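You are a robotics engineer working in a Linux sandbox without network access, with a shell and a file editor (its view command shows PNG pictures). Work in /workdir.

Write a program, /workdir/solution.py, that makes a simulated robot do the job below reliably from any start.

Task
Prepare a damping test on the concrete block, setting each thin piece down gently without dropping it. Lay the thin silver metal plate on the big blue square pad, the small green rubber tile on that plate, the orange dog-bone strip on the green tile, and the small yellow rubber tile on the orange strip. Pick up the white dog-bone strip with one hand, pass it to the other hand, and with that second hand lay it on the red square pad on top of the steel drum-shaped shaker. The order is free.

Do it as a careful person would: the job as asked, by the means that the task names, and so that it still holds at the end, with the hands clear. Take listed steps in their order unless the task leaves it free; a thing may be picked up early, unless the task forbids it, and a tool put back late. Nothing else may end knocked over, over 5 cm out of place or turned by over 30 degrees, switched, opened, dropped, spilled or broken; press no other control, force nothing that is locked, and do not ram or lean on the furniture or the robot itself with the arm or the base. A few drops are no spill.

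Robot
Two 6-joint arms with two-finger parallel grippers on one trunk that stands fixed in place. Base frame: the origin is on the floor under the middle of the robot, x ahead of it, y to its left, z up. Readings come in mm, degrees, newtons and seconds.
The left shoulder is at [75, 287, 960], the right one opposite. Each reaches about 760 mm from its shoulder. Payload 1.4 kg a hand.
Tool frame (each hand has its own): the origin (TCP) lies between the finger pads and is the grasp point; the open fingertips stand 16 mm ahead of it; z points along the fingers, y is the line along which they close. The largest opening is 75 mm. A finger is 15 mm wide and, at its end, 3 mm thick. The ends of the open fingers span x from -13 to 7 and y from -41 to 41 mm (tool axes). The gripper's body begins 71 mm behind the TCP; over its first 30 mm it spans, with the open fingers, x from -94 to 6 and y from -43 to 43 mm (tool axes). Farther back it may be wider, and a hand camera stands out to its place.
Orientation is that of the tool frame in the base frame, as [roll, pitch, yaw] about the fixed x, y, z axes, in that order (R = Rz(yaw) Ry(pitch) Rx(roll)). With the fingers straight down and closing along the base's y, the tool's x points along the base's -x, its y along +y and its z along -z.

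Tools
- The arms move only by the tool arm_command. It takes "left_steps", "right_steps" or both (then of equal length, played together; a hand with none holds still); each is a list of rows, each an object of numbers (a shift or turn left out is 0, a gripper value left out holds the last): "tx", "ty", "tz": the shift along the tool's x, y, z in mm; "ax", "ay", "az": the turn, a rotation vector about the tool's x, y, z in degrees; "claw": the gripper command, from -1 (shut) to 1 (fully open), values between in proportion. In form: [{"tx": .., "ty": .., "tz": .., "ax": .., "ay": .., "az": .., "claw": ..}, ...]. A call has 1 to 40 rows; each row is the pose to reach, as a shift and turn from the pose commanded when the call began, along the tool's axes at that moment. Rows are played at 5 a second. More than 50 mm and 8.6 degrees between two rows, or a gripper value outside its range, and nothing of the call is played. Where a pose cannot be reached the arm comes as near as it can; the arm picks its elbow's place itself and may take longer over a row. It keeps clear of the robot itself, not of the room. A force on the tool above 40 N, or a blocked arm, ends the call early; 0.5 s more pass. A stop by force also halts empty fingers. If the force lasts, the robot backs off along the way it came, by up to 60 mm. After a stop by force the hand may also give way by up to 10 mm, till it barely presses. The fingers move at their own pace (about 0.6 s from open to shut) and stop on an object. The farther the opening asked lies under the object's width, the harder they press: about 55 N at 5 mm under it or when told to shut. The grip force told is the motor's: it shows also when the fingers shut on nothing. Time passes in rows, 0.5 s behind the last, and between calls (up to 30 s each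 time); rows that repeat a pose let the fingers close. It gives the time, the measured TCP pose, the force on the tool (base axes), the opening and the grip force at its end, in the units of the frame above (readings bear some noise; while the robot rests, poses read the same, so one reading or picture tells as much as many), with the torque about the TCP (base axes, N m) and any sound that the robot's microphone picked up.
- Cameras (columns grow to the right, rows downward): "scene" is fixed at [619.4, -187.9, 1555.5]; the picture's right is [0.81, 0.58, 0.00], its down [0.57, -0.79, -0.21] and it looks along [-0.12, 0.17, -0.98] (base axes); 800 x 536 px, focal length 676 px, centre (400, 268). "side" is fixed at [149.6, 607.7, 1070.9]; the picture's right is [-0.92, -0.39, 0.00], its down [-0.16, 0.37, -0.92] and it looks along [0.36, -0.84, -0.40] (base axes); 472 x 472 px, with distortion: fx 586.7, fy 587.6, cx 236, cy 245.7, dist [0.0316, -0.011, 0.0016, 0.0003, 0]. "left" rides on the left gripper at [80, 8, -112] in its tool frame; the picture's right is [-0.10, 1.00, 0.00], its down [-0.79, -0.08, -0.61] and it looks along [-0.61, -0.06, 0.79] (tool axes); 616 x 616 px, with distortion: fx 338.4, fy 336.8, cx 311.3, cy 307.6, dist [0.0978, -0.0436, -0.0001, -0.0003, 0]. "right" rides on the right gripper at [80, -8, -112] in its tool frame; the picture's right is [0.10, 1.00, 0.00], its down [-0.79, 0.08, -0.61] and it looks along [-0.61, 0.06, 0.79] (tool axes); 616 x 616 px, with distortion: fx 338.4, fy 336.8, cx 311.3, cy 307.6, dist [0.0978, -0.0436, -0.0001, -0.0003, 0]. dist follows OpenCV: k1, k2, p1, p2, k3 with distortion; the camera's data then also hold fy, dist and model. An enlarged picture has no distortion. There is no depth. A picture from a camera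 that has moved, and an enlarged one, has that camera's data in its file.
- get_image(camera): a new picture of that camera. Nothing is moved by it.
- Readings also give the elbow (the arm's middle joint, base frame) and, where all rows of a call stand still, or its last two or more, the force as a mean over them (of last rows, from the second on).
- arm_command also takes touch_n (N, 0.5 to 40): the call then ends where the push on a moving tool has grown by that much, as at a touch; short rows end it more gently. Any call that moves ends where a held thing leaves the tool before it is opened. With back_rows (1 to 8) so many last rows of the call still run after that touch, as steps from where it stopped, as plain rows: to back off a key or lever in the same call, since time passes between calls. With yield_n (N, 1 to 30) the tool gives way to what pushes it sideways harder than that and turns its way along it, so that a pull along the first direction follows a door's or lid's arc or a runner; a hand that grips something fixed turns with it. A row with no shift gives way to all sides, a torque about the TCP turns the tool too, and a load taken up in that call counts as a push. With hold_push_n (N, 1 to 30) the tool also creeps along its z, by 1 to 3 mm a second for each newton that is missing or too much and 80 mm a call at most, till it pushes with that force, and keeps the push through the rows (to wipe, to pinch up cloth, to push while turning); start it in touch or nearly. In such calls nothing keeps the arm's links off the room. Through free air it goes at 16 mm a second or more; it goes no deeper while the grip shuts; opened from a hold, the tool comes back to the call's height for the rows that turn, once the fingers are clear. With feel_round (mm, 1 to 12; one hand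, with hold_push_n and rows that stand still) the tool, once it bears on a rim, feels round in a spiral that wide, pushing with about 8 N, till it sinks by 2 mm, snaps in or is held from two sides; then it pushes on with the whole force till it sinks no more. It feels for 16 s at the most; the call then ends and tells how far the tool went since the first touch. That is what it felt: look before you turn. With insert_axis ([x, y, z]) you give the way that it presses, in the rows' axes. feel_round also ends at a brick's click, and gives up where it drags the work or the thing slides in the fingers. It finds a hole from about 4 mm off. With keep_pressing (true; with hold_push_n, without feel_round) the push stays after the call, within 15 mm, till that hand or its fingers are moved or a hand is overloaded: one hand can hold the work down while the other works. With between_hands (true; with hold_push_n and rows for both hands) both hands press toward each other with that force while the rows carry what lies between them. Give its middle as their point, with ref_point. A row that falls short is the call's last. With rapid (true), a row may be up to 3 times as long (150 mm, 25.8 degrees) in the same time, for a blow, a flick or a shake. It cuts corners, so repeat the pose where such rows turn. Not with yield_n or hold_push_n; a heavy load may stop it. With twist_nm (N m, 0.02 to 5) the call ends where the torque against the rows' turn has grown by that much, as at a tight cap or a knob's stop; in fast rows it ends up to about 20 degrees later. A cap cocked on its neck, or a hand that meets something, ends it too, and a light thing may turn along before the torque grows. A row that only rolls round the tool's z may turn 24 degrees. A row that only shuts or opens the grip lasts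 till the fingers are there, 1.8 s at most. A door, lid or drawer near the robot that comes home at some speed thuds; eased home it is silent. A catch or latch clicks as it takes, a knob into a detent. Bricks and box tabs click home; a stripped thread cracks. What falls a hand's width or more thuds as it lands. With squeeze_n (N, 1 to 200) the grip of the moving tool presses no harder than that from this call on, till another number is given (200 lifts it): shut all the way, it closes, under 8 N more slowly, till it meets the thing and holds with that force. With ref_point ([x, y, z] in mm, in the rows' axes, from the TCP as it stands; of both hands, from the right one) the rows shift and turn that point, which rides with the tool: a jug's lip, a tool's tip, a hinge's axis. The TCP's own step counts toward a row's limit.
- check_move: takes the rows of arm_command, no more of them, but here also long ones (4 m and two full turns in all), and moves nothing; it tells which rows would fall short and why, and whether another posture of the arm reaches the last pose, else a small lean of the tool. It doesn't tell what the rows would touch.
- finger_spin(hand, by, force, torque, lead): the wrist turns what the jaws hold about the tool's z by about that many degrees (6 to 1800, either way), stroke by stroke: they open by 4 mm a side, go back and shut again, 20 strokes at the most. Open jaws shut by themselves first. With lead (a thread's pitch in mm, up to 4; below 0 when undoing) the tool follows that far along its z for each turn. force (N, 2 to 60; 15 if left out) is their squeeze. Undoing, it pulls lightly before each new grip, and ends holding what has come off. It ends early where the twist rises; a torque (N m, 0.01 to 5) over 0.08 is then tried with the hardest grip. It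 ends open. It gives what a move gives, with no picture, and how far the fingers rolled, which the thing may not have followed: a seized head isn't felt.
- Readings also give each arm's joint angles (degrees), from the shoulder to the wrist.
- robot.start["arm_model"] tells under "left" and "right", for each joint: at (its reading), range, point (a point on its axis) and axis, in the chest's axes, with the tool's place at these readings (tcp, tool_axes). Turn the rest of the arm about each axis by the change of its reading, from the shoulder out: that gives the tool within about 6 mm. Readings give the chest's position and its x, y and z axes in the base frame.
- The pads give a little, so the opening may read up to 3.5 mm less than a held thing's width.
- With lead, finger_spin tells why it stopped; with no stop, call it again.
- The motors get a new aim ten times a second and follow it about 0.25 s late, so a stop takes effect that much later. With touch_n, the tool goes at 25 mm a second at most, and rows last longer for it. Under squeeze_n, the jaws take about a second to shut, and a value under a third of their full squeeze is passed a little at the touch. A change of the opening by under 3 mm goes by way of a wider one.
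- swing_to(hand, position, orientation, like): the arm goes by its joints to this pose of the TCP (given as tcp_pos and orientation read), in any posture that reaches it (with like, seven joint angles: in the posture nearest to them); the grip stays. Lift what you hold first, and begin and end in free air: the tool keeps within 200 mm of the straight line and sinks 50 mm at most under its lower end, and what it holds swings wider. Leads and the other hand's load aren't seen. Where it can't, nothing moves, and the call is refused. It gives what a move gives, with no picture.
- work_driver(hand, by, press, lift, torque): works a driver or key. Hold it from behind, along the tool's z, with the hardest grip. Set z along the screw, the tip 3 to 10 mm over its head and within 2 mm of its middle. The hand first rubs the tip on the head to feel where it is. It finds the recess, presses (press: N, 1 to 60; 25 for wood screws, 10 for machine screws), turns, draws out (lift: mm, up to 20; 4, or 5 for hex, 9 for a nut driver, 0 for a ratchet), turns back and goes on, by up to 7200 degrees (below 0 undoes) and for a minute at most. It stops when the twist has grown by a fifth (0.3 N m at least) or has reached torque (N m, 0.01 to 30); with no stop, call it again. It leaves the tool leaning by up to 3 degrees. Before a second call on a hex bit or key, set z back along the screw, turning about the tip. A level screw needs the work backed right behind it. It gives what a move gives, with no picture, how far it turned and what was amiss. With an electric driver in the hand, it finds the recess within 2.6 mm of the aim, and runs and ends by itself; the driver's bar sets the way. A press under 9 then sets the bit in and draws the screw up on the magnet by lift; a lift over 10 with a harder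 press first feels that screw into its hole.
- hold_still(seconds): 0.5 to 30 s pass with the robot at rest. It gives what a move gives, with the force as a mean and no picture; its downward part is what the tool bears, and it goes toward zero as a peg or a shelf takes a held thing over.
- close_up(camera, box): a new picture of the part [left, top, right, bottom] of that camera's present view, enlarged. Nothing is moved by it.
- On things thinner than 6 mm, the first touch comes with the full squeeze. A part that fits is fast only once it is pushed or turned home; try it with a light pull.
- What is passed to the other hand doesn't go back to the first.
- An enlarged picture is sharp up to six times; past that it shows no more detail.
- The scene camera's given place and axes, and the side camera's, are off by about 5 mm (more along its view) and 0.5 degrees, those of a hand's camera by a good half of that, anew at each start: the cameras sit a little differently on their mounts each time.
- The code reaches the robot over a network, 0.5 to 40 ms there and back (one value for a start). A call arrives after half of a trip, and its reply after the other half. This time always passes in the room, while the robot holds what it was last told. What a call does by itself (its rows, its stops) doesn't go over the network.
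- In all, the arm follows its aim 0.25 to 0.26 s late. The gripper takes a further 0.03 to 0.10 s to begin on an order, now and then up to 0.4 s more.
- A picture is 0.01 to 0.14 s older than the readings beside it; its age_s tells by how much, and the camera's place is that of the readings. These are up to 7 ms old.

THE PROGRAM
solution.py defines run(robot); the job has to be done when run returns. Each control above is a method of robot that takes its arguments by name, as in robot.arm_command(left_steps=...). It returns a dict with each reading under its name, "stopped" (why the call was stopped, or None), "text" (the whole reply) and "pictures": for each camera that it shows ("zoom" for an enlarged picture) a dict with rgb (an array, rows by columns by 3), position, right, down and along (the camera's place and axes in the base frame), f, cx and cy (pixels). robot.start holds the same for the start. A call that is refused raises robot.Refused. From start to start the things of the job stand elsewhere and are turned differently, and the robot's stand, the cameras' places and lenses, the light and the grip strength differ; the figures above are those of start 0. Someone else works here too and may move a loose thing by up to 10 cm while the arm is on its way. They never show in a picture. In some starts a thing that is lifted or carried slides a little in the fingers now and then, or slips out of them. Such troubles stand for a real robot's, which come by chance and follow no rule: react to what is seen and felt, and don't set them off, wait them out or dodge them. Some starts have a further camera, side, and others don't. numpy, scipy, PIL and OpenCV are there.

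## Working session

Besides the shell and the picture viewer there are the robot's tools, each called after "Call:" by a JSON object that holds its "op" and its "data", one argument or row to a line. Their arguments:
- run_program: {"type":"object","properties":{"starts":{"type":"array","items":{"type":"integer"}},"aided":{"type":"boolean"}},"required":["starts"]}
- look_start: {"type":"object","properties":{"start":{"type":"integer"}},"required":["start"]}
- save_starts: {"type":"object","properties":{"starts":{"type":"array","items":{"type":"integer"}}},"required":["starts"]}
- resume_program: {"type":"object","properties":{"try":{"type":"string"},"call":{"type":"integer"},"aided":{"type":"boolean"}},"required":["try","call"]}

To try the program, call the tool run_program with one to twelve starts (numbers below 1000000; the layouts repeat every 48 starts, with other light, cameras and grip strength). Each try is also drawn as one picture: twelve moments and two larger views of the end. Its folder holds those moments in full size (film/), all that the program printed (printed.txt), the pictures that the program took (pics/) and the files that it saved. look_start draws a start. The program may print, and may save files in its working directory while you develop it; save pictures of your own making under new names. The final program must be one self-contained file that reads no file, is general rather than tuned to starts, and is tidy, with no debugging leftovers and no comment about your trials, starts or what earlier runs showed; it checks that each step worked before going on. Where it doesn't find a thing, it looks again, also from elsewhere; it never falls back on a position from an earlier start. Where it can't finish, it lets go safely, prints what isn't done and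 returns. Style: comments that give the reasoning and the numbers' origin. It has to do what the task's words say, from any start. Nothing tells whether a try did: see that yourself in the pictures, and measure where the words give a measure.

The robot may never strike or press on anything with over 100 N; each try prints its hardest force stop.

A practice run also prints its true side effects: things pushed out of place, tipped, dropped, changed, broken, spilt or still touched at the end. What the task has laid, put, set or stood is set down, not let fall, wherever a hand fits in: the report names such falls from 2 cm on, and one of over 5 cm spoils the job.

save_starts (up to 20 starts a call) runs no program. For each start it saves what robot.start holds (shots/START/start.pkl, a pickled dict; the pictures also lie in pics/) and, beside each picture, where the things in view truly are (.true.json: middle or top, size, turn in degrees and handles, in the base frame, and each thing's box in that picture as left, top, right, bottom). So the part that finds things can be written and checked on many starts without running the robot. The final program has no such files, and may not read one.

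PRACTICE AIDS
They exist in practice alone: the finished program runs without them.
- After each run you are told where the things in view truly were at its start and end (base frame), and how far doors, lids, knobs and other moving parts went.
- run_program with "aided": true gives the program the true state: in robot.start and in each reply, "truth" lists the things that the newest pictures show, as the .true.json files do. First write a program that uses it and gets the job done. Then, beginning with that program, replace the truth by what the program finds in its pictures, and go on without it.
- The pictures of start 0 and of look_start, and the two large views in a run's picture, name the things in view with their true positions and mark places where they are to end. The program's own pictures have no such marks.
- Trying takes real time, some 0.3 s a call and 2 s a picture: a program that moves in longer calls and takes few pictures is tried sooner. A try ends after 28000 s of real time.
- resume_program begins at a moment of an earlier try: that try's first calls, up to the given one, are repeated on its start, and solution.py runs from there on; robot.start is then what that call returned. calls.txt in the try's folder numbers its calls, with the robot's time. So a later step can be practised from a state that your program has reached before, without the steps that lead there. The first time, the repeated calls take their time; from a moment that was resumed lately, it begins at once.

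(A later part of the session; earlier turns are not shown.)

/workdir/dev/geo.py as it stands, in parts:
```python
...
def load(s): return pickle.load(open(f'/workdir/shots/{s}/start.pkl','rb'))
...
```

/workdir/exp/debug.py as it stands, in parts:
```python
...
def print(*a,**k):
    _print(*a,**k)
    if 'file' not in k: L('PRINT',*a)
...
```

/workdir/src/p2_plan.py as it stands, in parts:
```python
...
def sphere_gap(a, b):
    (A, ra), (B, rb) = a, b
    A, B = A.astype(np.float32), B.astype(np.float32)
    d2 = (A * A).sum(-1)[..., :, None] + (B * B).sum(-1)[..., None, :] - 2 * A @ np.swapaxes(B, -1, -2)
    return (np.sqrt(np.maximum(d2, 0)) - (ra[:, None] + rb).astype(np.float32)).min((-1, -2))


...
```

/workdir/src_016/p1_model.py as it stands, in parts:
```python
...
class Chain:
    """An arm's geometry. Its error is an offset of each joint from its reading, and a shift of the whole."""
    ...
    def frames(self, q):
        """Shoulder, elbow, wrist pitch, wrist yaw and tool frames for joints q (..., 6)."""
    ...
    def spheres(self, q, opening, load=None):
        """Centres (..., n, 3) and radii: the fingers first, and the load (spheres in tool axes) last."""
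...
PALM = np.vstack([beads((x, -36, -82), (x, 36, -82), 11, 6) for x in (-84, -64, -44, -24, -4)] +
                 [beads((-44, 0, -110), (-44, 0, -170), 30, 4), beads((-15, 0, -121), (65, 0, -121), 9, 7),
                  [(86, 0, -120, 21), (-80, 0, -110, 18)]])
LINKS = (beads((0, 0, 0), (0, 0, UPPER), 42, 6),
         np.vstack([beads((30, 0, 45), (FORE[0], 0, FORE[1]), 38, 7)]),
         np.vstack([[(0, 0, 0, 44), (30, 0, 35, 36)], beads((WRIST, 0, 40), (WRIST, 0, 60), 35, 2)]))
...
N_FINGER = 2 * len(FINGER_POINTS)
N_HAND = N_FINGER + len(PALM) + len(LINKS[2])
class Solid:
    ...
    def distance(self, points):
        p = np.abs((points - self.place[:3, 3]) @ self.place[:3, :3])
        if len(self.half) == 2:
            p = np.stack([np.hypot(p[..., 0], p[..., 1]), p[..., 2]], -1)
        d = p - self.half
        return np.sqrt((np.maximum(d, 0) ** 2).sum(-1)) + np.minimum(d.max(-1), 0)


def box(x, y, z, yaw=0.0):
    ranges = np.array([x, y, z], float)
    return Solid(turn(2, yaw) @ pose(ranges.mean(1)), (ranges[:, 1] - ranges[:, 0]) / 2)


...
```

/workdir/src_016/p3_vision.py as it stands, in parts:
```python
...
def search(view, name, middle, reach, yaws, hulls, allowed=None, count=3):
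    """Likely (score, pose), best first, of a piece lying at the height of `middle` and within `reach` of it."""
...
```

```bash
cd /workdir && cat exp/xg.py && cat exp/debug.py && cat dev/mk.py dev/ed.py && python3 -c "
import pickle,numpy as np
d=pickle.load(open('runs/020_start58/guard.pkl','rb'))
print(len(d)); 
from collections import Counter
print(Counter([e[3][:150] for e in d]).most_common(10))
"
```

```text
import pickle,re
def run(robot):
    a=Arm.__new__(Arm); a.side='left'; a.as_read=Chain('left'); a.read(robot.hold_still(seconds=0.5)); rng=np.random.default_rng(0); out=[]
    ch=Chain('left')
    q=rng.uniform((-75,15,95,-60,-35,-110),(75,85,172,50,35,110),(30000,6)); T=ch.forward(q)
    ok=(T[:,2,2]<-0.3)&(T[:,2,3]>560)&(T[:,2,3]<950)&(T[:,0,3]>150); q,T=q[ok],T[ok]
    C,r=ch.spheres(q,40); n=N_HAND+len(LINKS[1]); d=np.min([s.distance(C)-r for s in TRUNK],0)[:,:n]; g=d.min(1)
    ids=np.flatnonzero((g>-5)&(g<60))[:330]
    for i in ids:
        # in front of the pose, then the pose
        far=ch.forward(np.array([q[i,0],35,100,20,0,0.]))
        rows=[dict(zip(ROW_KEYS,v.tolist())) for v in untwist(inv(a.reading)@np.array([far,T[i]]))]
        try: t=robot.check_move(left_steps=rows)['text']
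        except robot.Refused as e: t='REF '+str(e)
        out.append((q[i],g[i],d[i].argmin(),t))
    pickle.dump(out,open('guard.pkl','wb')); print(len(out),out[0][3][:200])
import pickle,time,traceback
np.set_printoptions(precision=1,suppress=True,linewidth=250)
def draw(view,items,hulls=(),scale=1,gamma=1):
    im=np.clip(view.rgb,0,255).astype(np.uint8).copy()
    own=[i.hulls() for i in items]
    for k,it in enumerate(items):
        it=copy.copy(it); P,T,W,lit=it.edges(view,list(hulls)+[h for j,hs in enumerate(own) if j!=k for h in hs])
        if len(P)<1: continue
        t,c=find_edges(view,it.name,P,T,W,lit,max(1,1.5*np.median(view.pixel_size(P))))
        for p,tt,cc,px in zip(P,t,c,view.pixel_size(P)):
            u=view.pixels(p); ok=cc>.3 and abs(tt)<2.2*np.hypot(.5*px,.25)
            cv2.circle(im,tuple((u*16).round().astype(int)),16,(0,255,255) if ok else (255,0,255),-1,cv2.LINE_AA,4)
    return im
class Dbg: fits=[]; held=None; n=0; calls=0; f=None; last=None; t=0; step=''; truth=None; log=[]; job=None; paths=[]
def L(*a):
    if Dbg.f is None: Dbg.f=open('trace.txt','w')
    print(f'[{Dbg.calls:3d} {Dbg.t:5.1f}]',*a,file=Dbg.f,flush=True)
class Spy:
    def __init__(s,r): s.r=r; s.start=r.start; s.Refused=r.Refused
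    def __getattr__(s,k):
        f=getattr(s.r,k)
        def g(**kw):
            Dbg.calls+=1; r=f(**kw); Dbg.t=r.get('time',Dbg.t); Dbg.truth=r.get('truth',Dbg.truth); Dbg.reply=r
            if r.get('stopped') or 'sound' in r.get('text','').lower() or 'thud' in r.get('text',''): L('  !!',k,r.get('stopped'),[l for l in r['text'].split('\n') if 'sound' in l.lower() or 'thud' in l])
            if k=='get_image':
                p=dict(r['pictures'][kw['camera']]); p['rgb']=None; Dbg.pic=p
            return r
        return g
_fit=fit
def fit(view,items,covariance,fixed=(),riding=(),*a,**k):
    Dbg.fits.append(items[0]); return _fit(view,items,covariance,fixed,riding,*a,**k)
_cl=Watch.check_load
def check_load(self,view,arm,hulls):
    Dbg.fits=[]; _cl(self,view,arm,hulls); b=min(Dbg.fits,key=lambda i:norm(untwist(inv(i.pose)@arm.tool()@arm.hold))); b.rel=inv(arm.tool())@b.pose; Dbg.held=b; Dbg.nfit=(len(Dbg.fits),Dbg.fits.index(b)); Dbg.fits=[]
Watch.check_load=check_load
_update=Watch.update
def update(self,view,covariance,arm=None,seeking=False):
    t0=time.process_time(); before=arm.tool() if arm else None; P0=dict(self.world.pieces); h0=arm.hold if arm and arm.load else None
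    if arm: Dbg.log.append(pickle.dumps(dict(n=Dbg.n,call=Dbg.calls,camera=view.camera,cov=covariance,seeking=seeking,side=arm.side,pic=getattr(Dbg,'pic',None),watch={k:v for k,v in vars(self).items() if k not in('robot','arms','world')},world=(self.world.bench,self.world.pieces),arms={a.side:{k:v for k,v in vars(a).items() if k not in('robot','partner','as_read')} for a in self.arms})))
    Dbg.held=None; items=_update(self,view,covariance,arm,seeking)
    if Dbg.held is not None: Dbg.held.pose=arm.tool()@Dbg.held.rel; items=items+[Dbg.held]
    hulls=[solid_hull(s,1) for s in self.world.rig]+[h for o in self.arms if o is not arm for h in o.hulls()]+(hand_hulls(arm.tool(),arm.opening) if arm else [])
    im=draw(view,items,hulls); cv2.putText(im,f'{Dbg.n} {Dbg.step}',(4,im.shape[0]-8),0,.7,(255,255,0),2); cv2.imwrite(f'o{Dbg.n:03d}.jpg',im[...,::-1],[1,88])
    s=f'look{Dbg.n}{"S" if seeking else " "} {arm.side[0] if arm else "-"} '+' '.join(f'{"*" if i is Dbg.held else ""}{i.name[:2]}{i.support:.1f}/{i.seen:.1f}' for i in items if i.seen>.1)
    if arm: s+=f' tip{apply(arm.tool(),TIP)} d{untwist(inv(before@pose(TIP))@arm.tool()@pose(TIP))}'
    for n,M in self.world.pieces.items():
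        d=untwist(inv(P0[n])@M) if n in P0 else None
        if d is None or norm(d)>2.5: s+=f' {n[:2]}->{M[:3,3]}'+('' if d is None else f'{d}')
    s+=''.join(f' LOST {n}' for n in P0 if n not in self.world.pieces)
    if h0 is not None:
        if arm.rival: s+=f' RIVAL{untwist(inv(arm.hold)@arm.rival[0])}'
        M=arm.tool()@arm.hold; s+=f' dhold{untwist(inv(h0)@arm.hold)}'+(f' fits{Dbg.nfit}' if Dbg.nfit[0]>1 else '')
        if GOAL[arm.load] in self.world.pieces: s+=f' off{M[:3,3]-self.world.top(GOAL[arm.load])[:3,3]} lev{np.degrees(M[2,:2])}'
    L(s,'%.1fs'%(time.process_time()-t0)); Dbg.n+=1
    return items
Watch.update=update
_follow=Arm.follow
def follow(self,corners,pace,rest=True):
    _follow(self,corners,pace,rest); m=self.miss(from_coordinates(corners[-1])); r=Dbg.reply
    L(f'  move {self.side[0]} len{path_length(corners).sum():.0f} miss{from_coordinates(corners[-1])[:3,:3]@m[:3]}{m[3:]} F{np.array(r[self.side+"_ft_force"])} w{self.opening:.1f}')
Arm.follow=follow
_relax=Arm.relax
def relax(self,*a):
    t=self.tip(); _relax(self,*a); L(f'  relax {self.side[0]} by{self.tip()-t} lag{self.lag.mean(0)*10}')
Arm.relax=relax
_grip=Arm.grip
def grip(self,opening,**k):
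    t=self.tool(); _grip(self,opening,**k); L(f'  grip {self.side[0]} {opening} -> {self.opening} {Dbg.reply[self.side+"_grasp_force"]}N moved{self.tool()[:3,3]-t[:3,3]}')
Arm.grip=grip
_td=Arm.touch_down
def touch_down(self,tool,*a):
    c=Dbg.calls; r=_td(self,tool,*a); L(f'  touch {self.side[0]} borne {r} calls{Dbg.calls-c} miss{self.tip()-apply(tool,TIP)} F{np.array(Dbg.reply[self.side+"_ft_force"])}'); return r
Arm.touch_down=touch_down
_pp=plan_path
def plan_path(world,arm,start,goal,opening,load=None,other=None):
    t0=time.process_time(); r=_pp(world,arm,start,goal,opening,load,other); dt=time.process_time()-t0
    Dbg.paths.append(pickle.dumps((world.bench,world.pieces,arm.side,arm.error,start,goal,opening,load,other)))
    if r is None: L(f'  path NONE {dt:.1f}s'); return r
    q=arm.inverse(from_coordinates(np.vstack([np.linspace(a,b,15) for a,b in zip(r,r[1:])]))); g=np.array(world.gaps(arm,q,opening,load,(),other))
    L(f'  path least{g.min():.0f} {dt:.1f}s kind{g.min(1).argmin()} ends{g[:,0].min():.0f},{g[:,-1].min():.0f}'); return r
def wrapjob(name):
    f=getattr(Job,name)
    def g(self,*a,**k):
        old=Dbg.step; Dbg.step=name+' '+' '.join(x if isinstance(x,str) else x.name if isinstance(x,Grasp) else (x.load or '') if isinstance(x,Arm) else '' for x in a)
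        L('==',Dbg.step,*[x.side for x in a if isinstance(x,Arm)],*[{k:float(v) for k,v in vars(x).items() if k in('heading','along','tilt','lean','skew','opening')} for x in a if isinstance(x,Grasp)])
        try: return f(self,*a,**k)
        except Trouble as e: L('TROUBLE',e); raise
        finally: Dbg.step=old
    setattr(Job,name,g)
for _n in('pick','lay','hand_over','hunt','put_away','clear_away','finish'):
    if hasattr(Job,_n): wrapjob(_n)
_ph=plan_handover
def plan_handover(*a):
    r=_ph(*a)
    if Dbg.step.startswith('hand'): L('  handover',r and (round(r[0],2),r[1][:3,3],round(yaw_of(r[1])),r[2].heading,r[2].along,r[2].tilt))
    return r
_print=print
def print(*a,**k):
    _print(*a,**k)
    if 'file' not in k: L('PRINT',*a)
_run=run
def run(robot):
    try: _run(Spy(robot))
    except Exception: L(traceback.format_exc()); print([l[:150] for l in traceback.format_exc().split('\n') if '^^' not in l][-5:])
    finally: pickle.dump(Dbg.log,open('looks.pkl','wb')); pickle.dump(Dbg.paths,open('paths.pkl','wb')); print('calls',Dbg.calls,'looks',Dbg.n,'cpu %.0f'%time.process_time())
import sys,glob,pickle,numpy as np
parts=[open(f).read() for f in sorted(glob.glob('/workdir/src/p[0-9]_*.py'))]
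s=''.join(parts)
for f in sys.argv[1:]:
    t=open(f).read()
    if 'LAY' in t:
        L=pickle.load(open('/workdir/dev/layouts.pkl','rb'))
        s+='\nLAY=[(np.array(b),{n:np.array(m) for n,m in p.items()}) for b,p in '+repr([(b.round(5).tolist(),{n:m.round(5).tolist() for n,m in p.items()}) for b,p in L])+']\n'
    s+='\n'+t
open('/workdir/solution.py','w').write(s)
def sub(f,a,b,n=1):
    s=open(f).read(); assert s.count(a)>=1,(f,a)
    if n==1: assert s.count(a)==1,(f,a,s.count(a))
    open(f,'w').write(s.replace(a,b))
def between(f,a,b,new):
    s=open(f).read(); i=s.index(a); j=s.index(b,i) if b else len(s)
    open(f,'w').write(s[:i]+new+s[j:])
M,V,A,W,J,P=['/workdir/src/'+x for x in('p1_model.py','p3_vision.py','p5_arm.py','p6_watch.py','p7_job.py','p2_plan.py')]
D='/workdir/exp/debug.py'
330
[('every row is in reach', 263), ("left hand would fall short: row 2 (row 2: the arm would meet the robot's body; short by 6.0 mm and 1.0 degrees; no clear posture reaches the last pose", 2), ("left hand would fall short: row 2 (row 2: the arm would meet the robot's body; short by 10.0 mm and 2.0 degrees; no clear posture reaches the last pos", 1), ("left hand would fall short: row 2 (row 2: the arm would meet the robot's body; short by 21.0 mm and 7.0 degrees; no clear posture reaches the last pos", 1), ("left hand would fall short: row 2 (row 2: the arm would meet the robot's body; short by 83.0 mm and 44.0 degrees; another posture of the arm reaches t", 1), ("left hand would fall short: row 2 (row 2: the arm would meet the robot's body; short by 42.0 mm and 4.0 degrees; no clear posture reaches the last pos", 1), ("left hand would fall short: row 2 (row 2: the arm would meet the robot's body; short by 18.0 mm and 4.0 degrees; no clear posture reaches the last pos", 1),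 ("left hand would fall short: row 2 (row 2: the arm would meet the robot's body; short by 190.0 mm and 24.0 degrees; another posture of the arm reaches ", 1), ("left hand would fall short: row 2 (row 2: the arm would meet the robot's body; short by 7.0 mm and 2.0 degrees; no clear posture reaches the last pose", 1), ("left hand would fall short: row 2 (row 2: the arm would meet the robot's body; short by 113.0 mm and 27.0 degrees; no clear posture reaches the last p", 1)]
```

```bash
cd /workdir && python3 dev/mk.py && cd dev && cat > g1.py <<'E'
import sys,pickle,re,numpy as np
sys.path.insert(0,'/workdir'); from solution import *
np.set_printoptions(precision=0,suppress=True,linewidth=200)
d=pickle.load(open('../runs/020_start58/guard.pkl','rb')); ch=Chain('left')
for q,g,i,t in d:
    if 'every' in t: continue
    m=re.search(r'row (\d).*?: (.*?); short by ([\d.]+) mm and ([\d.]+)',t)
    C,r=ch.spheres(q,40); F=ch.frames(q)
    cam=C[N_FINGER+len(PALM)-2]
    selfgap=sphere_gap((C[:N_FINGER+len(PALM)],r[:N_FINGER+len(PALM)]),(C[N_HAND:],r[N_HAND:]))
    print(q,'g%.0f'%g,i,'cam',cam,'tcp',F[4][:3,3],'wr',F[2][:3,3],'self%.0f'%selfgap,m and (m[1],m[2][-18:],m[3],m[4]))
E
python3 g1.py
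```

```text
[ 67.  24. 162. -53.  -8. -15.] g21 85 cam [163. 435. 782.] tcp [216. 571. 762.] wr [125. 450. 952.] self2 ('2', "t the robot's body", '10.0', '2.0')
[ 57.  51. 122.  49. -13. -70.] g19 71 cam [289. 417. 854.] tcp [209. 388. 733.] wr [232. 566. 892.] self2 ('2', "t the robot's body", '21.0', '7.0')
[-61.  56. 110.  29.  -1. 108.] g16 85 cam [344.  42. 759.] tcp [244.  49. 650.] wr [232. -12. 887.] self2 ('2', "t the robot's body", '83.0', '44.0')
[ 12.  28. 170. -48.  -3. -23.] g5 85 cam [148. 264. 780.] tcp [269. 317. 713.] wr [182. 326. 941.] self2 ('2', "t the robot's body", '42.0', '4.0')
[-57.  72. 122.  16.  34.  44.] g1 94 cam [232. 221. 782.] tcp [240. 241. 636.] wr [207.  72. 788.] self3 ('2', "t the robot's body", '18.0', '4.0')
[-49.  74. 130.   2.  19.  -5.] g10 94 cam [103. 256. 729.] tcp [157. 263. 592.] wr [211. 125. 784.] self3 ('2', "t the robot's body", '190.0', '24.0')
[ 12.  77. 148. -50.  -1.  99.] g-4 85 cam [206. 461. 685.] tcp [220. 376. 565.] wr [203. 330. 804.] self2 ('2', "t the robot's body", '7.0', '2.0')
[-58.  44. 126.  -5. -18. -38.] g8 83 cam [105.  55. 801.] tcp [169. -22. 692.] wr [221.  39. 918.] self2 ('2', "t the robot's body", '113.0', '27.0')
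[-63.  56.  95.  20.  -9. -52.] g2 83 cam [121. -56. 807.] tcp [196. -97. 687.] wr [248. -63. 921.] self2 ('2', "t the robot's body", '101.0', '41.0')
[ -5.  55. 138.  -0.   5. -18.] g42 83 cam [147. 256. 767.] tcp [204. 287. 634.] wr [298. 279. 860.] self2 ('2', "t the robot's body", '56.0', '6.0')
[-43.  48. 116.  37. -31.  33.] g27 83 cam [218. 204. 816.] tcp [178. 103. 716.] wr [310.  70. 914.] self3 ('2', "t the robot's body", '6.0', '1.0')
[ 54.  79. 132. -16. -33.  -8.] g27 94 cam [121. 317. 705.] tcp [196. 327. 578.] wr [178. 463. 768.] self3 ('2', "t the robot's body", '217.0', '28.0')
[ 74.  70. 147. -30. -22. -90.] g-2 85 cam [237. 418. 749.] tcp [198. 412. 607.] wr [106. 463. 818.] self3 ('2', "t the robot's body", '17.0', '5.0')
[-54.  74. 126. -39.  34.  24.] g3 94 cam [208. 215. 664.] tcp [306. 147. 576.] wr [204. 103. 780.] self3 ('2', "t the robot's body", '13.0', '2.0')
[-42.  68. 124.  -1. -10. -74.] g52 85 cam [137.  56. 715.] tcp [177. 101. 581.] wr [264. 118. 805.] self2 ('2', "t the robot's body", '141.0', '36.0')
[-42.  46. 138.  22. -21.  81.] g18 73 cam [253. 267. 757.] tcp [156. 190. 677.] wr [250. 131. 896.] self3 ('2', "t the robot's body", '74.0', '19.0')
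[-12.  26. 165. -44.   8.   4.] g17 85 cam [166. 293. 774.] tcp [302. 274. 721.] wr [206. 269. 944.] self2 ('2', "t the robot's body", '6.0', '0.0')
[-53.  47. 131.   8.  12. -24.] g15 85 cam [117. 158. 781.] tcp [203. 142. 662.] wr [231.  77. 896.] self2 ('2', "t the robot's body", '132.0', '19.0')
[ 11.  39. 153.  -6.  23. -33.] g26 83 cam [134. 266. 783.] tcp [177. 365. 682.] wr [249. 336. 913.] self3 ('2', "t the robot's body", '84.0', '12.0')
[ 60.  56. 149. -39. -29. 100.] g-1 85 cam [110. 564. 692.] tcp [226. 498. 628.] wr [156. 465. 859.] self3 ('2', "t the robot's body", '24.0', '8.0')
[-10.  26. 135.  46. -18. -68.] g11 30 cam [228. 141. 935.] tcp [201. 185. 797.] wr [328. 255. 986.] self2 ('2', "t the robot's body", '5.0', '1.0')
[-25.  57. 127.  30.  26. -36.] g17 83 cam [141. 209. 792.] tcp [190. 294. 681.] wr [317. 181. 854.] self3 ('2', "t the robot's body", '80.0', '15.0')
[ 70.  46. 138.  -5.  -5.  -8.] g35 83 cam [123. 414. 774.] tcp [152. 497. 655.] wr [146. 540. 895.] self2 ('2', "t the robot's body", '59.0', '6.0')
[ 68.  71. 129.  35. -12. -96.] g58 75 cam [250. 409. 731.] tcp [153. 321. 663.] wr [149. 522. 794.] self2 ('2', "t the robot's body", '117.0', '37.0')
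[ 14.  78. 147. -53. -26. 104.] g0 85 cam [236. 439. 634.] tcp [256. 312. 561.] wr [204. 335. 799.] self3 ('2', "t the robot's body", '8.0', '2.0')
[-57.  67. 103.  28.  11. -57.] g24 83 cam [115.  34. 719.] tcp [201.  76. 607.] wr [258.  -4. 831.] self2 ('2', "t the robot's body", '184.0', '46.0')
[-57.  39. 137.  -2. -25.  73.] g-3 84 cam [269. 151. 752.] tcp [182.  55. 681.] wr [204.  82. 924.] self3 ('2', "t the robot's body", '90.0', '31.0')
[-48.  19. 151. -24.   1.  -2.] g1 83 cam [171. 171. 808.] tcp [267.  71. 758.] wr [199. 144. 981.] self2 ('2', "t the robot's body", '6.0', '0.0')
[ 51.  44. 144.  15.  -6. -77.] g3 74 cam [262. 343. 811.] tcp [185. 363. 686.] wr [203. 479. 899.] self2 ('2', "t the robot's body", '16.0', '4.0')
[ 28.  50. 130.  35.  28. -63.] g36 65 cam [219. 293. 779.] tcp [153. 398. 699.] wr [310. 432. 883.] self3 ('2', "t the robot's body", '22.0', '5.0')
[ 31.  60. 121.  29.   5.  -2.] g4 83 cam [176. 369. 806.] tcp [183. 389. 660.] wr [324. 457. 848.] self2 ('2', "t the robot's body", '19.0', '3.0')
[-68.  29. 109.  -7.  -1.  25.] g29 66 cam [251. -20. 878.] tcp [ 268. -165.  857.] wr [ 195.  -30. 1047.] self2 ('1', "t the robot's body", '14.0', '2.0')
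[ 36.  30. 142.  -2. -23.   2.] g-5 83 cam [180. 370. 816.] tcp [294. 391. 724.] wr [258. 444. 956.] self3 ('2', "t the robot's body", '10.0', '1.0')
[-40.  16. 165. -39.  -7.   8.] g5 80 cam [159. 234. 791.] tcp [248. 124. 749.] wr [172. 206. 966.] self2 ('2', "t the robot's body", '20.0', '2.0')
[-52.  70. 112.   2. -12. -92.] g47 85 cam [152. -35. 711.] tcp [191.  12. 577.] wr [260.  49. 804.] self2 ('2', "t the robot's body", '165.0', '59.0')
[-54.  38. 138. -43.   4. -42.] g9 85 cam [160.  19. 771.] tcp [289. -45. 739.] wr [212.  90. 928.] self2 ('2', "t the robot's body", '13.0', '9.0')
[ 71.  20. 163. -20. -32.  76.] g6 48 cam [ 42. 498. 778.] tcp [182. 488. 730.] wr [113. 450. 960.] self3 ('2', "t the robot's body", '15.0', '5.0')
[ 20.  29. 151. -29.  26.  28.] g-4 83 cam [175. 422. 814.] tcp [289. 479. 739.] wr [256. 369. 946.] self3 ('2', "t the robot's body", '6.0', '1.0')
[ 70.  60. 117.  50. -15. -51.] g44 83 cam [231. 449. 844.] tcp [178. 405. 714.] wr [171. 603. 849.] self2 ('2', "t the robot's body", '8.0', '2.0')
[-29.  23. 145.  17. -30.  51.] g7 66 cam [210. 291. 819.] tcp [197. 164. 744.] wr [264. 189. 976.] self3 ('2', "t the robot's body", '12.0', '3.0')
[-50.  30. 143. -22.  10. -42.] g11 80 cam [140.  80. 790.] tcp [269.  46. 726.] wr [214. 115. 954.] self2 ('2', "t the robot's body", '51.0', '15.0')
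[ 38.  26. 166. -42. -31.   1.] g-3 75 cam [143. 338. 781.] tcp [281. 367. 736.] wr [172. 388. 946.] self3 ('2', "t the robot's body", '68.0', '8.0')
[ 23.  60. 132.  16. -25. -11.] g3 83 cam [161. 297. 806.] tcp [192. 271. 664.] wr [294. 398. 838.] self3 ('2', "t the robot's body", '53.0', '9.0')
[ -9.  33. 154.  -9.   4.  32.] g-1 83 cam [160. 356. 810.] tcp [230. 307. 690.] wr [252. 268. 930.] self2 ('2', "t the robot's body", '26.0', '4.0')
[-63.  53. 116. -24.  -9. -66.] g-1 85 cam [112. -72. 780.] tcp [ 212. -138.  694.] wr [215.   0. 892.] self2 ('2', "t the robot's body", '97.0', '49.0')
[-62.  38. 123.  -6. -13. -15.] g1 80 cam [143.  56. 802.] tcp [200. -58. 727.] wr [212.  18. 957.] self2 ('2', "t the robot's body", '52.0', '9.0')
[  40.   44.  141.   28.    9. -103.] g-0 73 cam [279. 332. 768.] tcp [157. 360. 691.] wr [243. 456. 900.] self2 ('2', "t the robot's body", '76.0', '24.0')
[ -9.  44. 162. -30. -19. -32.] g-4 85 cam [ 97. 213. 800.] tcp [180. 204. 678.] wr [210. 277. 904.] self3 ('2', "t the robot's body", '111.0', '14.0')
[-48.  71. 130.  14.  34. -23.] g17 85 cam [ 89. 245. 749.] tcp [172. 296. 638.] wr [221. 124. 795.] self3 ('2', "t the robot's body", '211.0', '34.0')
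[-67.  30. 118. -17.  13.  62.] g21 42 cam [313.  14. 907.] tcp [ 319. -121.  847.] wr [ 188.   -6. 1013.] self2 ('1', "t the robot's body", '7.0', '1.0')
[-28.  77. 113.  44.  21. -19.] g20 83 cam [152. 225. 789.] tcp [153. 303. 663.] wr [321. 162. 767.] self3 ('2', "t the robot's body", '47.0', '9.0')
[-35.  58. 124.  35.  14. -44.] g13 83 cam [127. 158. 796.] tcp [169. 237. 678.] wr [301. 128. 854.] self2 ('2', "t the robot's body", '122.0', '25.0')
[ 46.  50. 139.   3.  -7.  29.] g31 83 cam [ 91. 414. 778.] tcp [166. 410. 650.] wr [228. 475. 878.] self2 ('2', "t the robot's body", '81.0', '11.0')
[-41.  33. 160. -46. -24. -17.] g-5 85 cam [114. 181. 777.] tcp [198.  73. 722.] wr [187. 189. 929.] self3 ('2', "t the robot's body", '77.0', '10.0')
[ -5.  42. 153. -18.  -2.  16.] g32 83 cam [130. 327. 777.] tcp [214. 291. 661.] wr [248. 282. 903.] self2 ('2', "t the robot's body", '69.0', '6.0')
[-52.  49. 127. -10. -35. -39.] g6 83 cam [118.  76. 803.] tcp [157. -14. 693.] wr [242.  67. 891.] self3 ('2', "t the robot's body", '103.0', '27.0')
[-22.  25. 158. -13.   2.   2.] g-2 83 cam [130. 278. 811.] tcp [230. 241. 709.] wr [226. 234. 953.] self2 ('2', "t the robot's body", '64.0', '3.0')
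[-59.  60. 103.  46.  30. -54.] g35 75 cam [120.  72. 766.] tcp [228. 126. 682.] wr [255. -21. 873.] self3 ('2', "t the robot's body", '169.0', '48.0')
[-68.  39.  97. -22.  -2. 108.] g56 42 cam [ 371. -146. 1020.] tcp [ 329. -268.  948.] wr [ 210.  -71. 1032.] self2 ('1', "t the robot's body", '20.0', '3.0')
[ 36.  46. 134.  26.  18. -39.] g4 83 cam [191. 315. 813.] tcp [152. 396. 696.] wr [278. 457. 896.] self2 ('2', "t the robot's body", '48.0', '9.0')
[ 69.  43. 149. -20. -17.   3.] g29 85 cam [102. 389. 764.] tcp [174. 471. 664.] wr [135. 495. 902.] self2 ('2', "t the robot's body", '86.0', '7.0')
[-71.  18. 109.  40.   3.  80.] g4 11 cam [293.  24. 996.] tcp [232. -41. 878.] wr [ 168.  -14. 1112.] self2 ('1', "t the robot's body", '72.0', '10.0')
[  71.   39.  153.    5.  -34. -102.] g4 73 cam [253. 457. 867.] tcp [233. 403. 731.] wr [124. 485. 914.] self3 ('2', "t the robot's body", '59.0', '22.0')
[-31.  66. 133.  17.  24.   7.] g7 83 cam [137. 293. 802.] tcp [160. 326. 660.] wr [264. 177. 816.] self3 ('2', "t the robot's body", '75.0', '13.0')
[  59.   51.  150.  -10.  -12. -105.] g-1 85 cam [281. 409. 776.] tcp [207. 396. 649.] wr [160. 465. 875.] self2 ('2', "t the robot's body", '16.0', '5.0')
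[-53.  60. 102.  48. -25.  13.] g-2 83 cam [191. 139. 830.] tcp [150.  79. 702.] wr [291.  -3. 879.] self3 ('2', "t the robot's body", '50.0', '13.0')
[  7.  47. 155. -20.  11. -23.] g20 85 cam [119. 265. 765.] tcp [187. 330. 651.] wr [236. 322. 890.] self2 ('2', "t the robot's body", '97.0', '10.0')
```

```bash
cd /workdir/dev && cat > g2.py <<'E'
import sys,pickle,re,numpy as np
sys.path.insert(0,'/workdir'); from solution import *
np.set_printoptions(precision=0,suppress=True,linewidth=200)
d=pickle.load(open('../runs/020_start58/guard.pkl','rb')); ch=Chain('left')
d=[e for e in d if 'row 1' not in e[3]]
q=np.array([e[0] for e in d]); bad=np.array(['every' not in e[3] for e in d])
C,r=ch.spheres(q,40); n=N_HAND+len(LINKS[1])
for x in (150,160,172,185,200):
  for y in (380,422,460):
    B=box((-65,x),(-y,y),(0,893)); g=(B.distance(C)-r)[:,:n].min(1)
    print(x,y,'bad: top gaps',np.sort(g[bad])[::-1][:8],' ok: lowest',np.sort(g[~bad])[:8])
B=box((-65,172),(-422,422),(0,893)); g=(B.distance(C)-r)[:,:n]
for i in np.argsort(g.min(1)):
    if not bad[i] and g[i].min()<-10 or bad[i] and g[i].min()>-3: print(bad[i],'%.0f'%g[i].min(),g[i].argmin(),C[i,g[i].argmin()])
E
python3 g2.py
```

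```text
150 380 bad: top gaps [51. 41. 35. 28. 27. 22. 19. 13.]  ok: lowest [-62. -59. -59. -55. -53. -51. -44. -42.]
150 422 bad: top gaps [22. 19. 11. 10. 10.  9.  9.  5.]  ok: lowest [-62. -62. -59. -59. -53. -51. -49. -42.]
150 460 bad: top gaps [22. 19. 10. 10.  9.  9.  5.  4.]  ok: lowest [-62. -62. -59. -59. -53. -51. -49. -42.]
160 380 bad: top gaps [49. 41. 34. 23. 18. 13. 12.  9.]  ok: lowest [-72. -69. -69. -63. -61. -55. -52. -49.]
160 422 bad: top gaps [12.  9.  8.  0. -0. -1. -1. -1.]  ok: lowest [-72. -72. -69. -69. -63. -61. -59. -52.]
160 460 bad: top gaps [12.  9.  0. -0. -1. -1. -5. -6.]  ok: lowest [-72. -72. -69. -69. -63. -61. -59. -52.]
172 380 bad: top gaps [46. 41. 34. 21. 13.  8.  3.  1.]  ok: lowest [-84. -81. -81. -75. -73. -64. -61. -59.]
172 422 bad: top gaps [  6.   0.  -1.  -3.  -8. -12. -12. -12.]  ok: lowest [-84. -84. -81. -81. -75. -73. -71. -64.]
172 460 bad: top gaps [  0.  -3. -12. -12. -13. -13. -17. -18.]  ok: lowest [-84. -84. -81. -81. -75. -73. -71. -64.]
185 380 bad: top gaps [43. 37. 34. 21. 13.  3.  1. -0.]  ok: lowest [-97. -94. -94. -88. -86. -77. -74. -72.]
185 422 bad: top gaps [  3.  -1.  -8. -13. -16. -17. -21. -25.]  ok: lowest [-97. -97. -94. -94. -88. -86. -84. -77.]
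185 460 bad: top gaps [-13. -16. -25. -25. -26. -26. -30. -31.]  ok: lowest [-97. -97. -94. -94. -88. -86. -84. -77.]
200 380 bad: top gaps [42. 34. 31. 21. 13.  3.  1. -0.]  ok: lowest [-112. -109. -103.  -94.  -92.  -91.  -89.  -87.]
200 422 bad: top gaps [ -0.  -1.  -8. -21. -26. -28. -29. -31.]  ok: lowest [-112. -109. -109. -103. -101.  -97.  -92.  -89.]
200 460 bad: top gaps [-28. -31. -31. -39. -40. -40. -40. -41.]  ok: lowest [-112. -112. -109. -109. -103. -101.  -99.  -92.]
False -84 83 [109. 346. 688.]
False -84 83 [109. 225. 695.]
False -81 83 [112. 233. 712.]
False -81 83 [112. 307. 720.]
False -75 17 [109. 127. 682.]
False -73 83 [120. 310. 701.]
False -71 38 [113. 348. 681.]
False -64 83 [129. 188. 711.]
False -61 17 [123. 214. 701.]
False -59 83 [134. 227. 702.]
False -57 83 [136.  56. 670.]
False -57 38 [127. 320. 631.]
False -49 83 [144. -11. 674.]
False -48 83 [145.  96. 707.]
False -40 83 [153. 380. 724.]
False -40 83 [153. 343. 759.]
False -39 35 [142. 386. 728.]
False -38 83 [154. 405. 713.]
False -38 83 [155.  87. 706.]
False -35 38 [150. 314. 632.]
False -32 83 [161. 371. 677.]
False -29 17 [156. 147. 712.]
False -27 83 [166. 350. 811.]
False -26 17 [158.  75. 711.]
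False -25 17 [159. 287. 716.]
False -25 0 [149. 258. 612.]
False -25 83 [168. 396. 757.]
False -22 83 [171. 115. 744.]
False -21 83 [172. 167. 770.]
False -21 83 [172. 198. 717.]
False -20 0 [153. 376. 681.]
False -20 17 [164. 148. 690.]
False -17 37 [166. 415. 629.]
False -17 83 [176. 184. 755.]
False -17 83 [176. 335. 774.]
False -17 83 [176. 180. 777.]
False -16 83 [177. -13. 752.]
False -16 39 [169. 302. 696.]
False -15 21 [159. 288. 655.]
False -15 38 [169. 356. 721.]
False -15 83 [178. 332. 663.]
False -15 47 [168. 334. 785.]
False -14 83 [179.  90. 738.]
False -14 47 [169. 386. 793.]
False -12 83 [181. 352. 726.]
False -12 42 [171. 212. 713.]
False -11 40 [173. 423. 720.]
False -11 42 [172.  87. 666.]
True -3 0 [171. 160. 737.]
True -1 85 [156. 465. 859.]
True 0 21 [174. 188. 794.]
True 6 48 [181. 436. 827.]
```

```bash
cd /workdir/dev && cat > g3.py <<'E'
import sys,pickle,re,numpy as np
sys.path.insert(0,'/workdir'); from solution import *
np.set_printoptions(precision=0,suppress=True,linewidth=200)
d=pickle.load(open('../runs/020_start58/guard.pkl','rb')); ch=Chain('left')
d=[e for e in d if 'row 1' not in e[3]]
q=np.array([e[0] for e in d]); bad=np.array(['every' not in e[3] for e in d])
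C,r=ch.spheres(q,40); n=N_HAND+len(LINKS[1]); res=[]
for x in (120,135,150,160,172,185):
  for y in (380,400,422,460):
   for z in (700,720,740,760,780,800,830):
    B=box((-65,x),(-y,y),(z,893)); g=(B.distance(C)-r)[:,:n].min(1)
    e=min((((g<t)!=bad).sum(),t) for t in range(-20,40,2))
    res.append((e,x,y,z,np.sort(g[bad])[::-1][:6],np.sort(g[~bad])[:6]))
for e in sorted(res,key=lambda e:e[0])[:12]: print(e)
B=box((-65,172),(-422,422),(770,893)); g=(B.distance(C)-r)[:,:n]
for i in np.argsort(g.min(1)):
    if not bad[i] and g[i].min()<-10 or bad[i] and g[i].min()>-3: print(bad[i],'%.0f'%g[i].min(),g[i].argmin(),C[i,g[i].argmin()],d[i][3][60:130])
E
python3 g3.py
```

```text
((np.int64(26), 2), 160, 422, 760, array([28., 24., 20., 12., 11.,  8.]), array([-20., -15., -12., -10., -10.,  -9.]))
((np.int64(26), 2), 160, 422, 780, array([48., 44., 40., 17., 14., 12.]), array([-15.,  -6.,  -6.,  -5.,  -4.,  -3.]))
((np.int64(26), 6), 135, 422, 740, array([37., 35., 25., 25., 24., 24.]), array([-6., -3., -2., -1., -0.,  0.]))
((np.int64(27), -16), 160, 422, 720, array([12.,  9.,  8.,  0., -0., -1.]), array([-28., -26., -25., -24., -21., -21.]))
((np.int64(27), -16), 160, 460, 720, array([12.,  9.,  0., -0., -1., -1.]), array([-33., -30., -29., -28., -28., -26.]))
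((np.int64(27), -4), 150, 422, 740, array([22., 20., 11., 10., 10.,  9.]), array([-18., -14., -13.,  -6.,  -5.,  -5.]))
((np.int64(27), -4), 172, 422, 780, array([44., 44., 39., 17.,  8.,  6.]), array([-27., -16., -15., -14., -14., -11.]))
((np.int64(27), 0), 150, 422, 760, array([28., 24., 22., 21., 20., 16.]), array([-17.,  -6.,  -5.,  -4.,  -3.,  -2.]))
((np.int64(27), 0), 150, 422, 780, array([48., 44., 40., 23., 22., 22.]), array([-6., -5., -1.,  0.,  3.,  5.]))
((np.int64(27), 6), 135, 400, 740, array([37., 35., 35., 28., 25., 25.]), array([-3., -2., -1.,  0.,  3.,  6.]))
((np.int64(27), 16), 135, 422, 760, array([37., 36., 31., 30., 28., 25.]), array([-3., -0.,  0.,  7.,  8.,  8.]))
((np.int64(27), 18), 135, 422, 780, array([50., 44., 40., 37., 37., 37.]), array([-0.,  0.,  7.,  7., 10., 12.]))
False -27 83 [166. 350. 811.] 
False -21 83 [172. 167. 770.] 
False -17 83 [176. 335. 774.] 
False -17 83 [176. 180. 777.] 
False -15 47 [168. 334. 785.] 
False -14 47 [169. 386. 793.] 
False -10 83 [153. 343. 759.] 
True -2 85 [178. 463. 768.]  the robot's body; short by 217.0 mm and 28.0 degrees; no clear postur
True -1 85 [156. 465. 859.]  the robot's body; short by 24.0 mm and 8.0 degrees; no clear posture 
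True -1 12 [180. 100. 767.]  the robot's body; short by 6.0 mm and 1.0 degrees; no clear posture r
True -0 9 [180. 172. 778.]  the robot's body; short by 12.0 mm and 3.0 degrees; no clear posture 
True 0 21 [174. 188. 794.]  the robot's body; short by 5.0 mm and 1.0 degrees; no clear posture r
True 0 83 [ 89. 245. 749.]  the robot's body; short by 211.0 mm and 34.0 degrees; another posture
True 4 39 [151. 438. 767.]  the robot's body; short by 8.0 mm and 2.0 degrees; another posture of
True 6 48 [181. 436. 827.]  the robot's body; short by 15.0 mm and 5.0 degrees; no clear posture 
True 9 73 [122. 435. 733.]  the robot's body; short by 117.0 mm and 37.0 degrees; another posture
True 30 83 [115.  34. 719.]  the robot's body; short by 184.0 mm and 46.0 degrees; another posture
True 34 83 [137.  56. 715.]  the robot's body; short by 141.0 mm and 36.0 degrees; another posture
True 38 83 [152. -35. 711.]  the robot's body; short by 165.0 mm and 59.0 degrees; another posture
```

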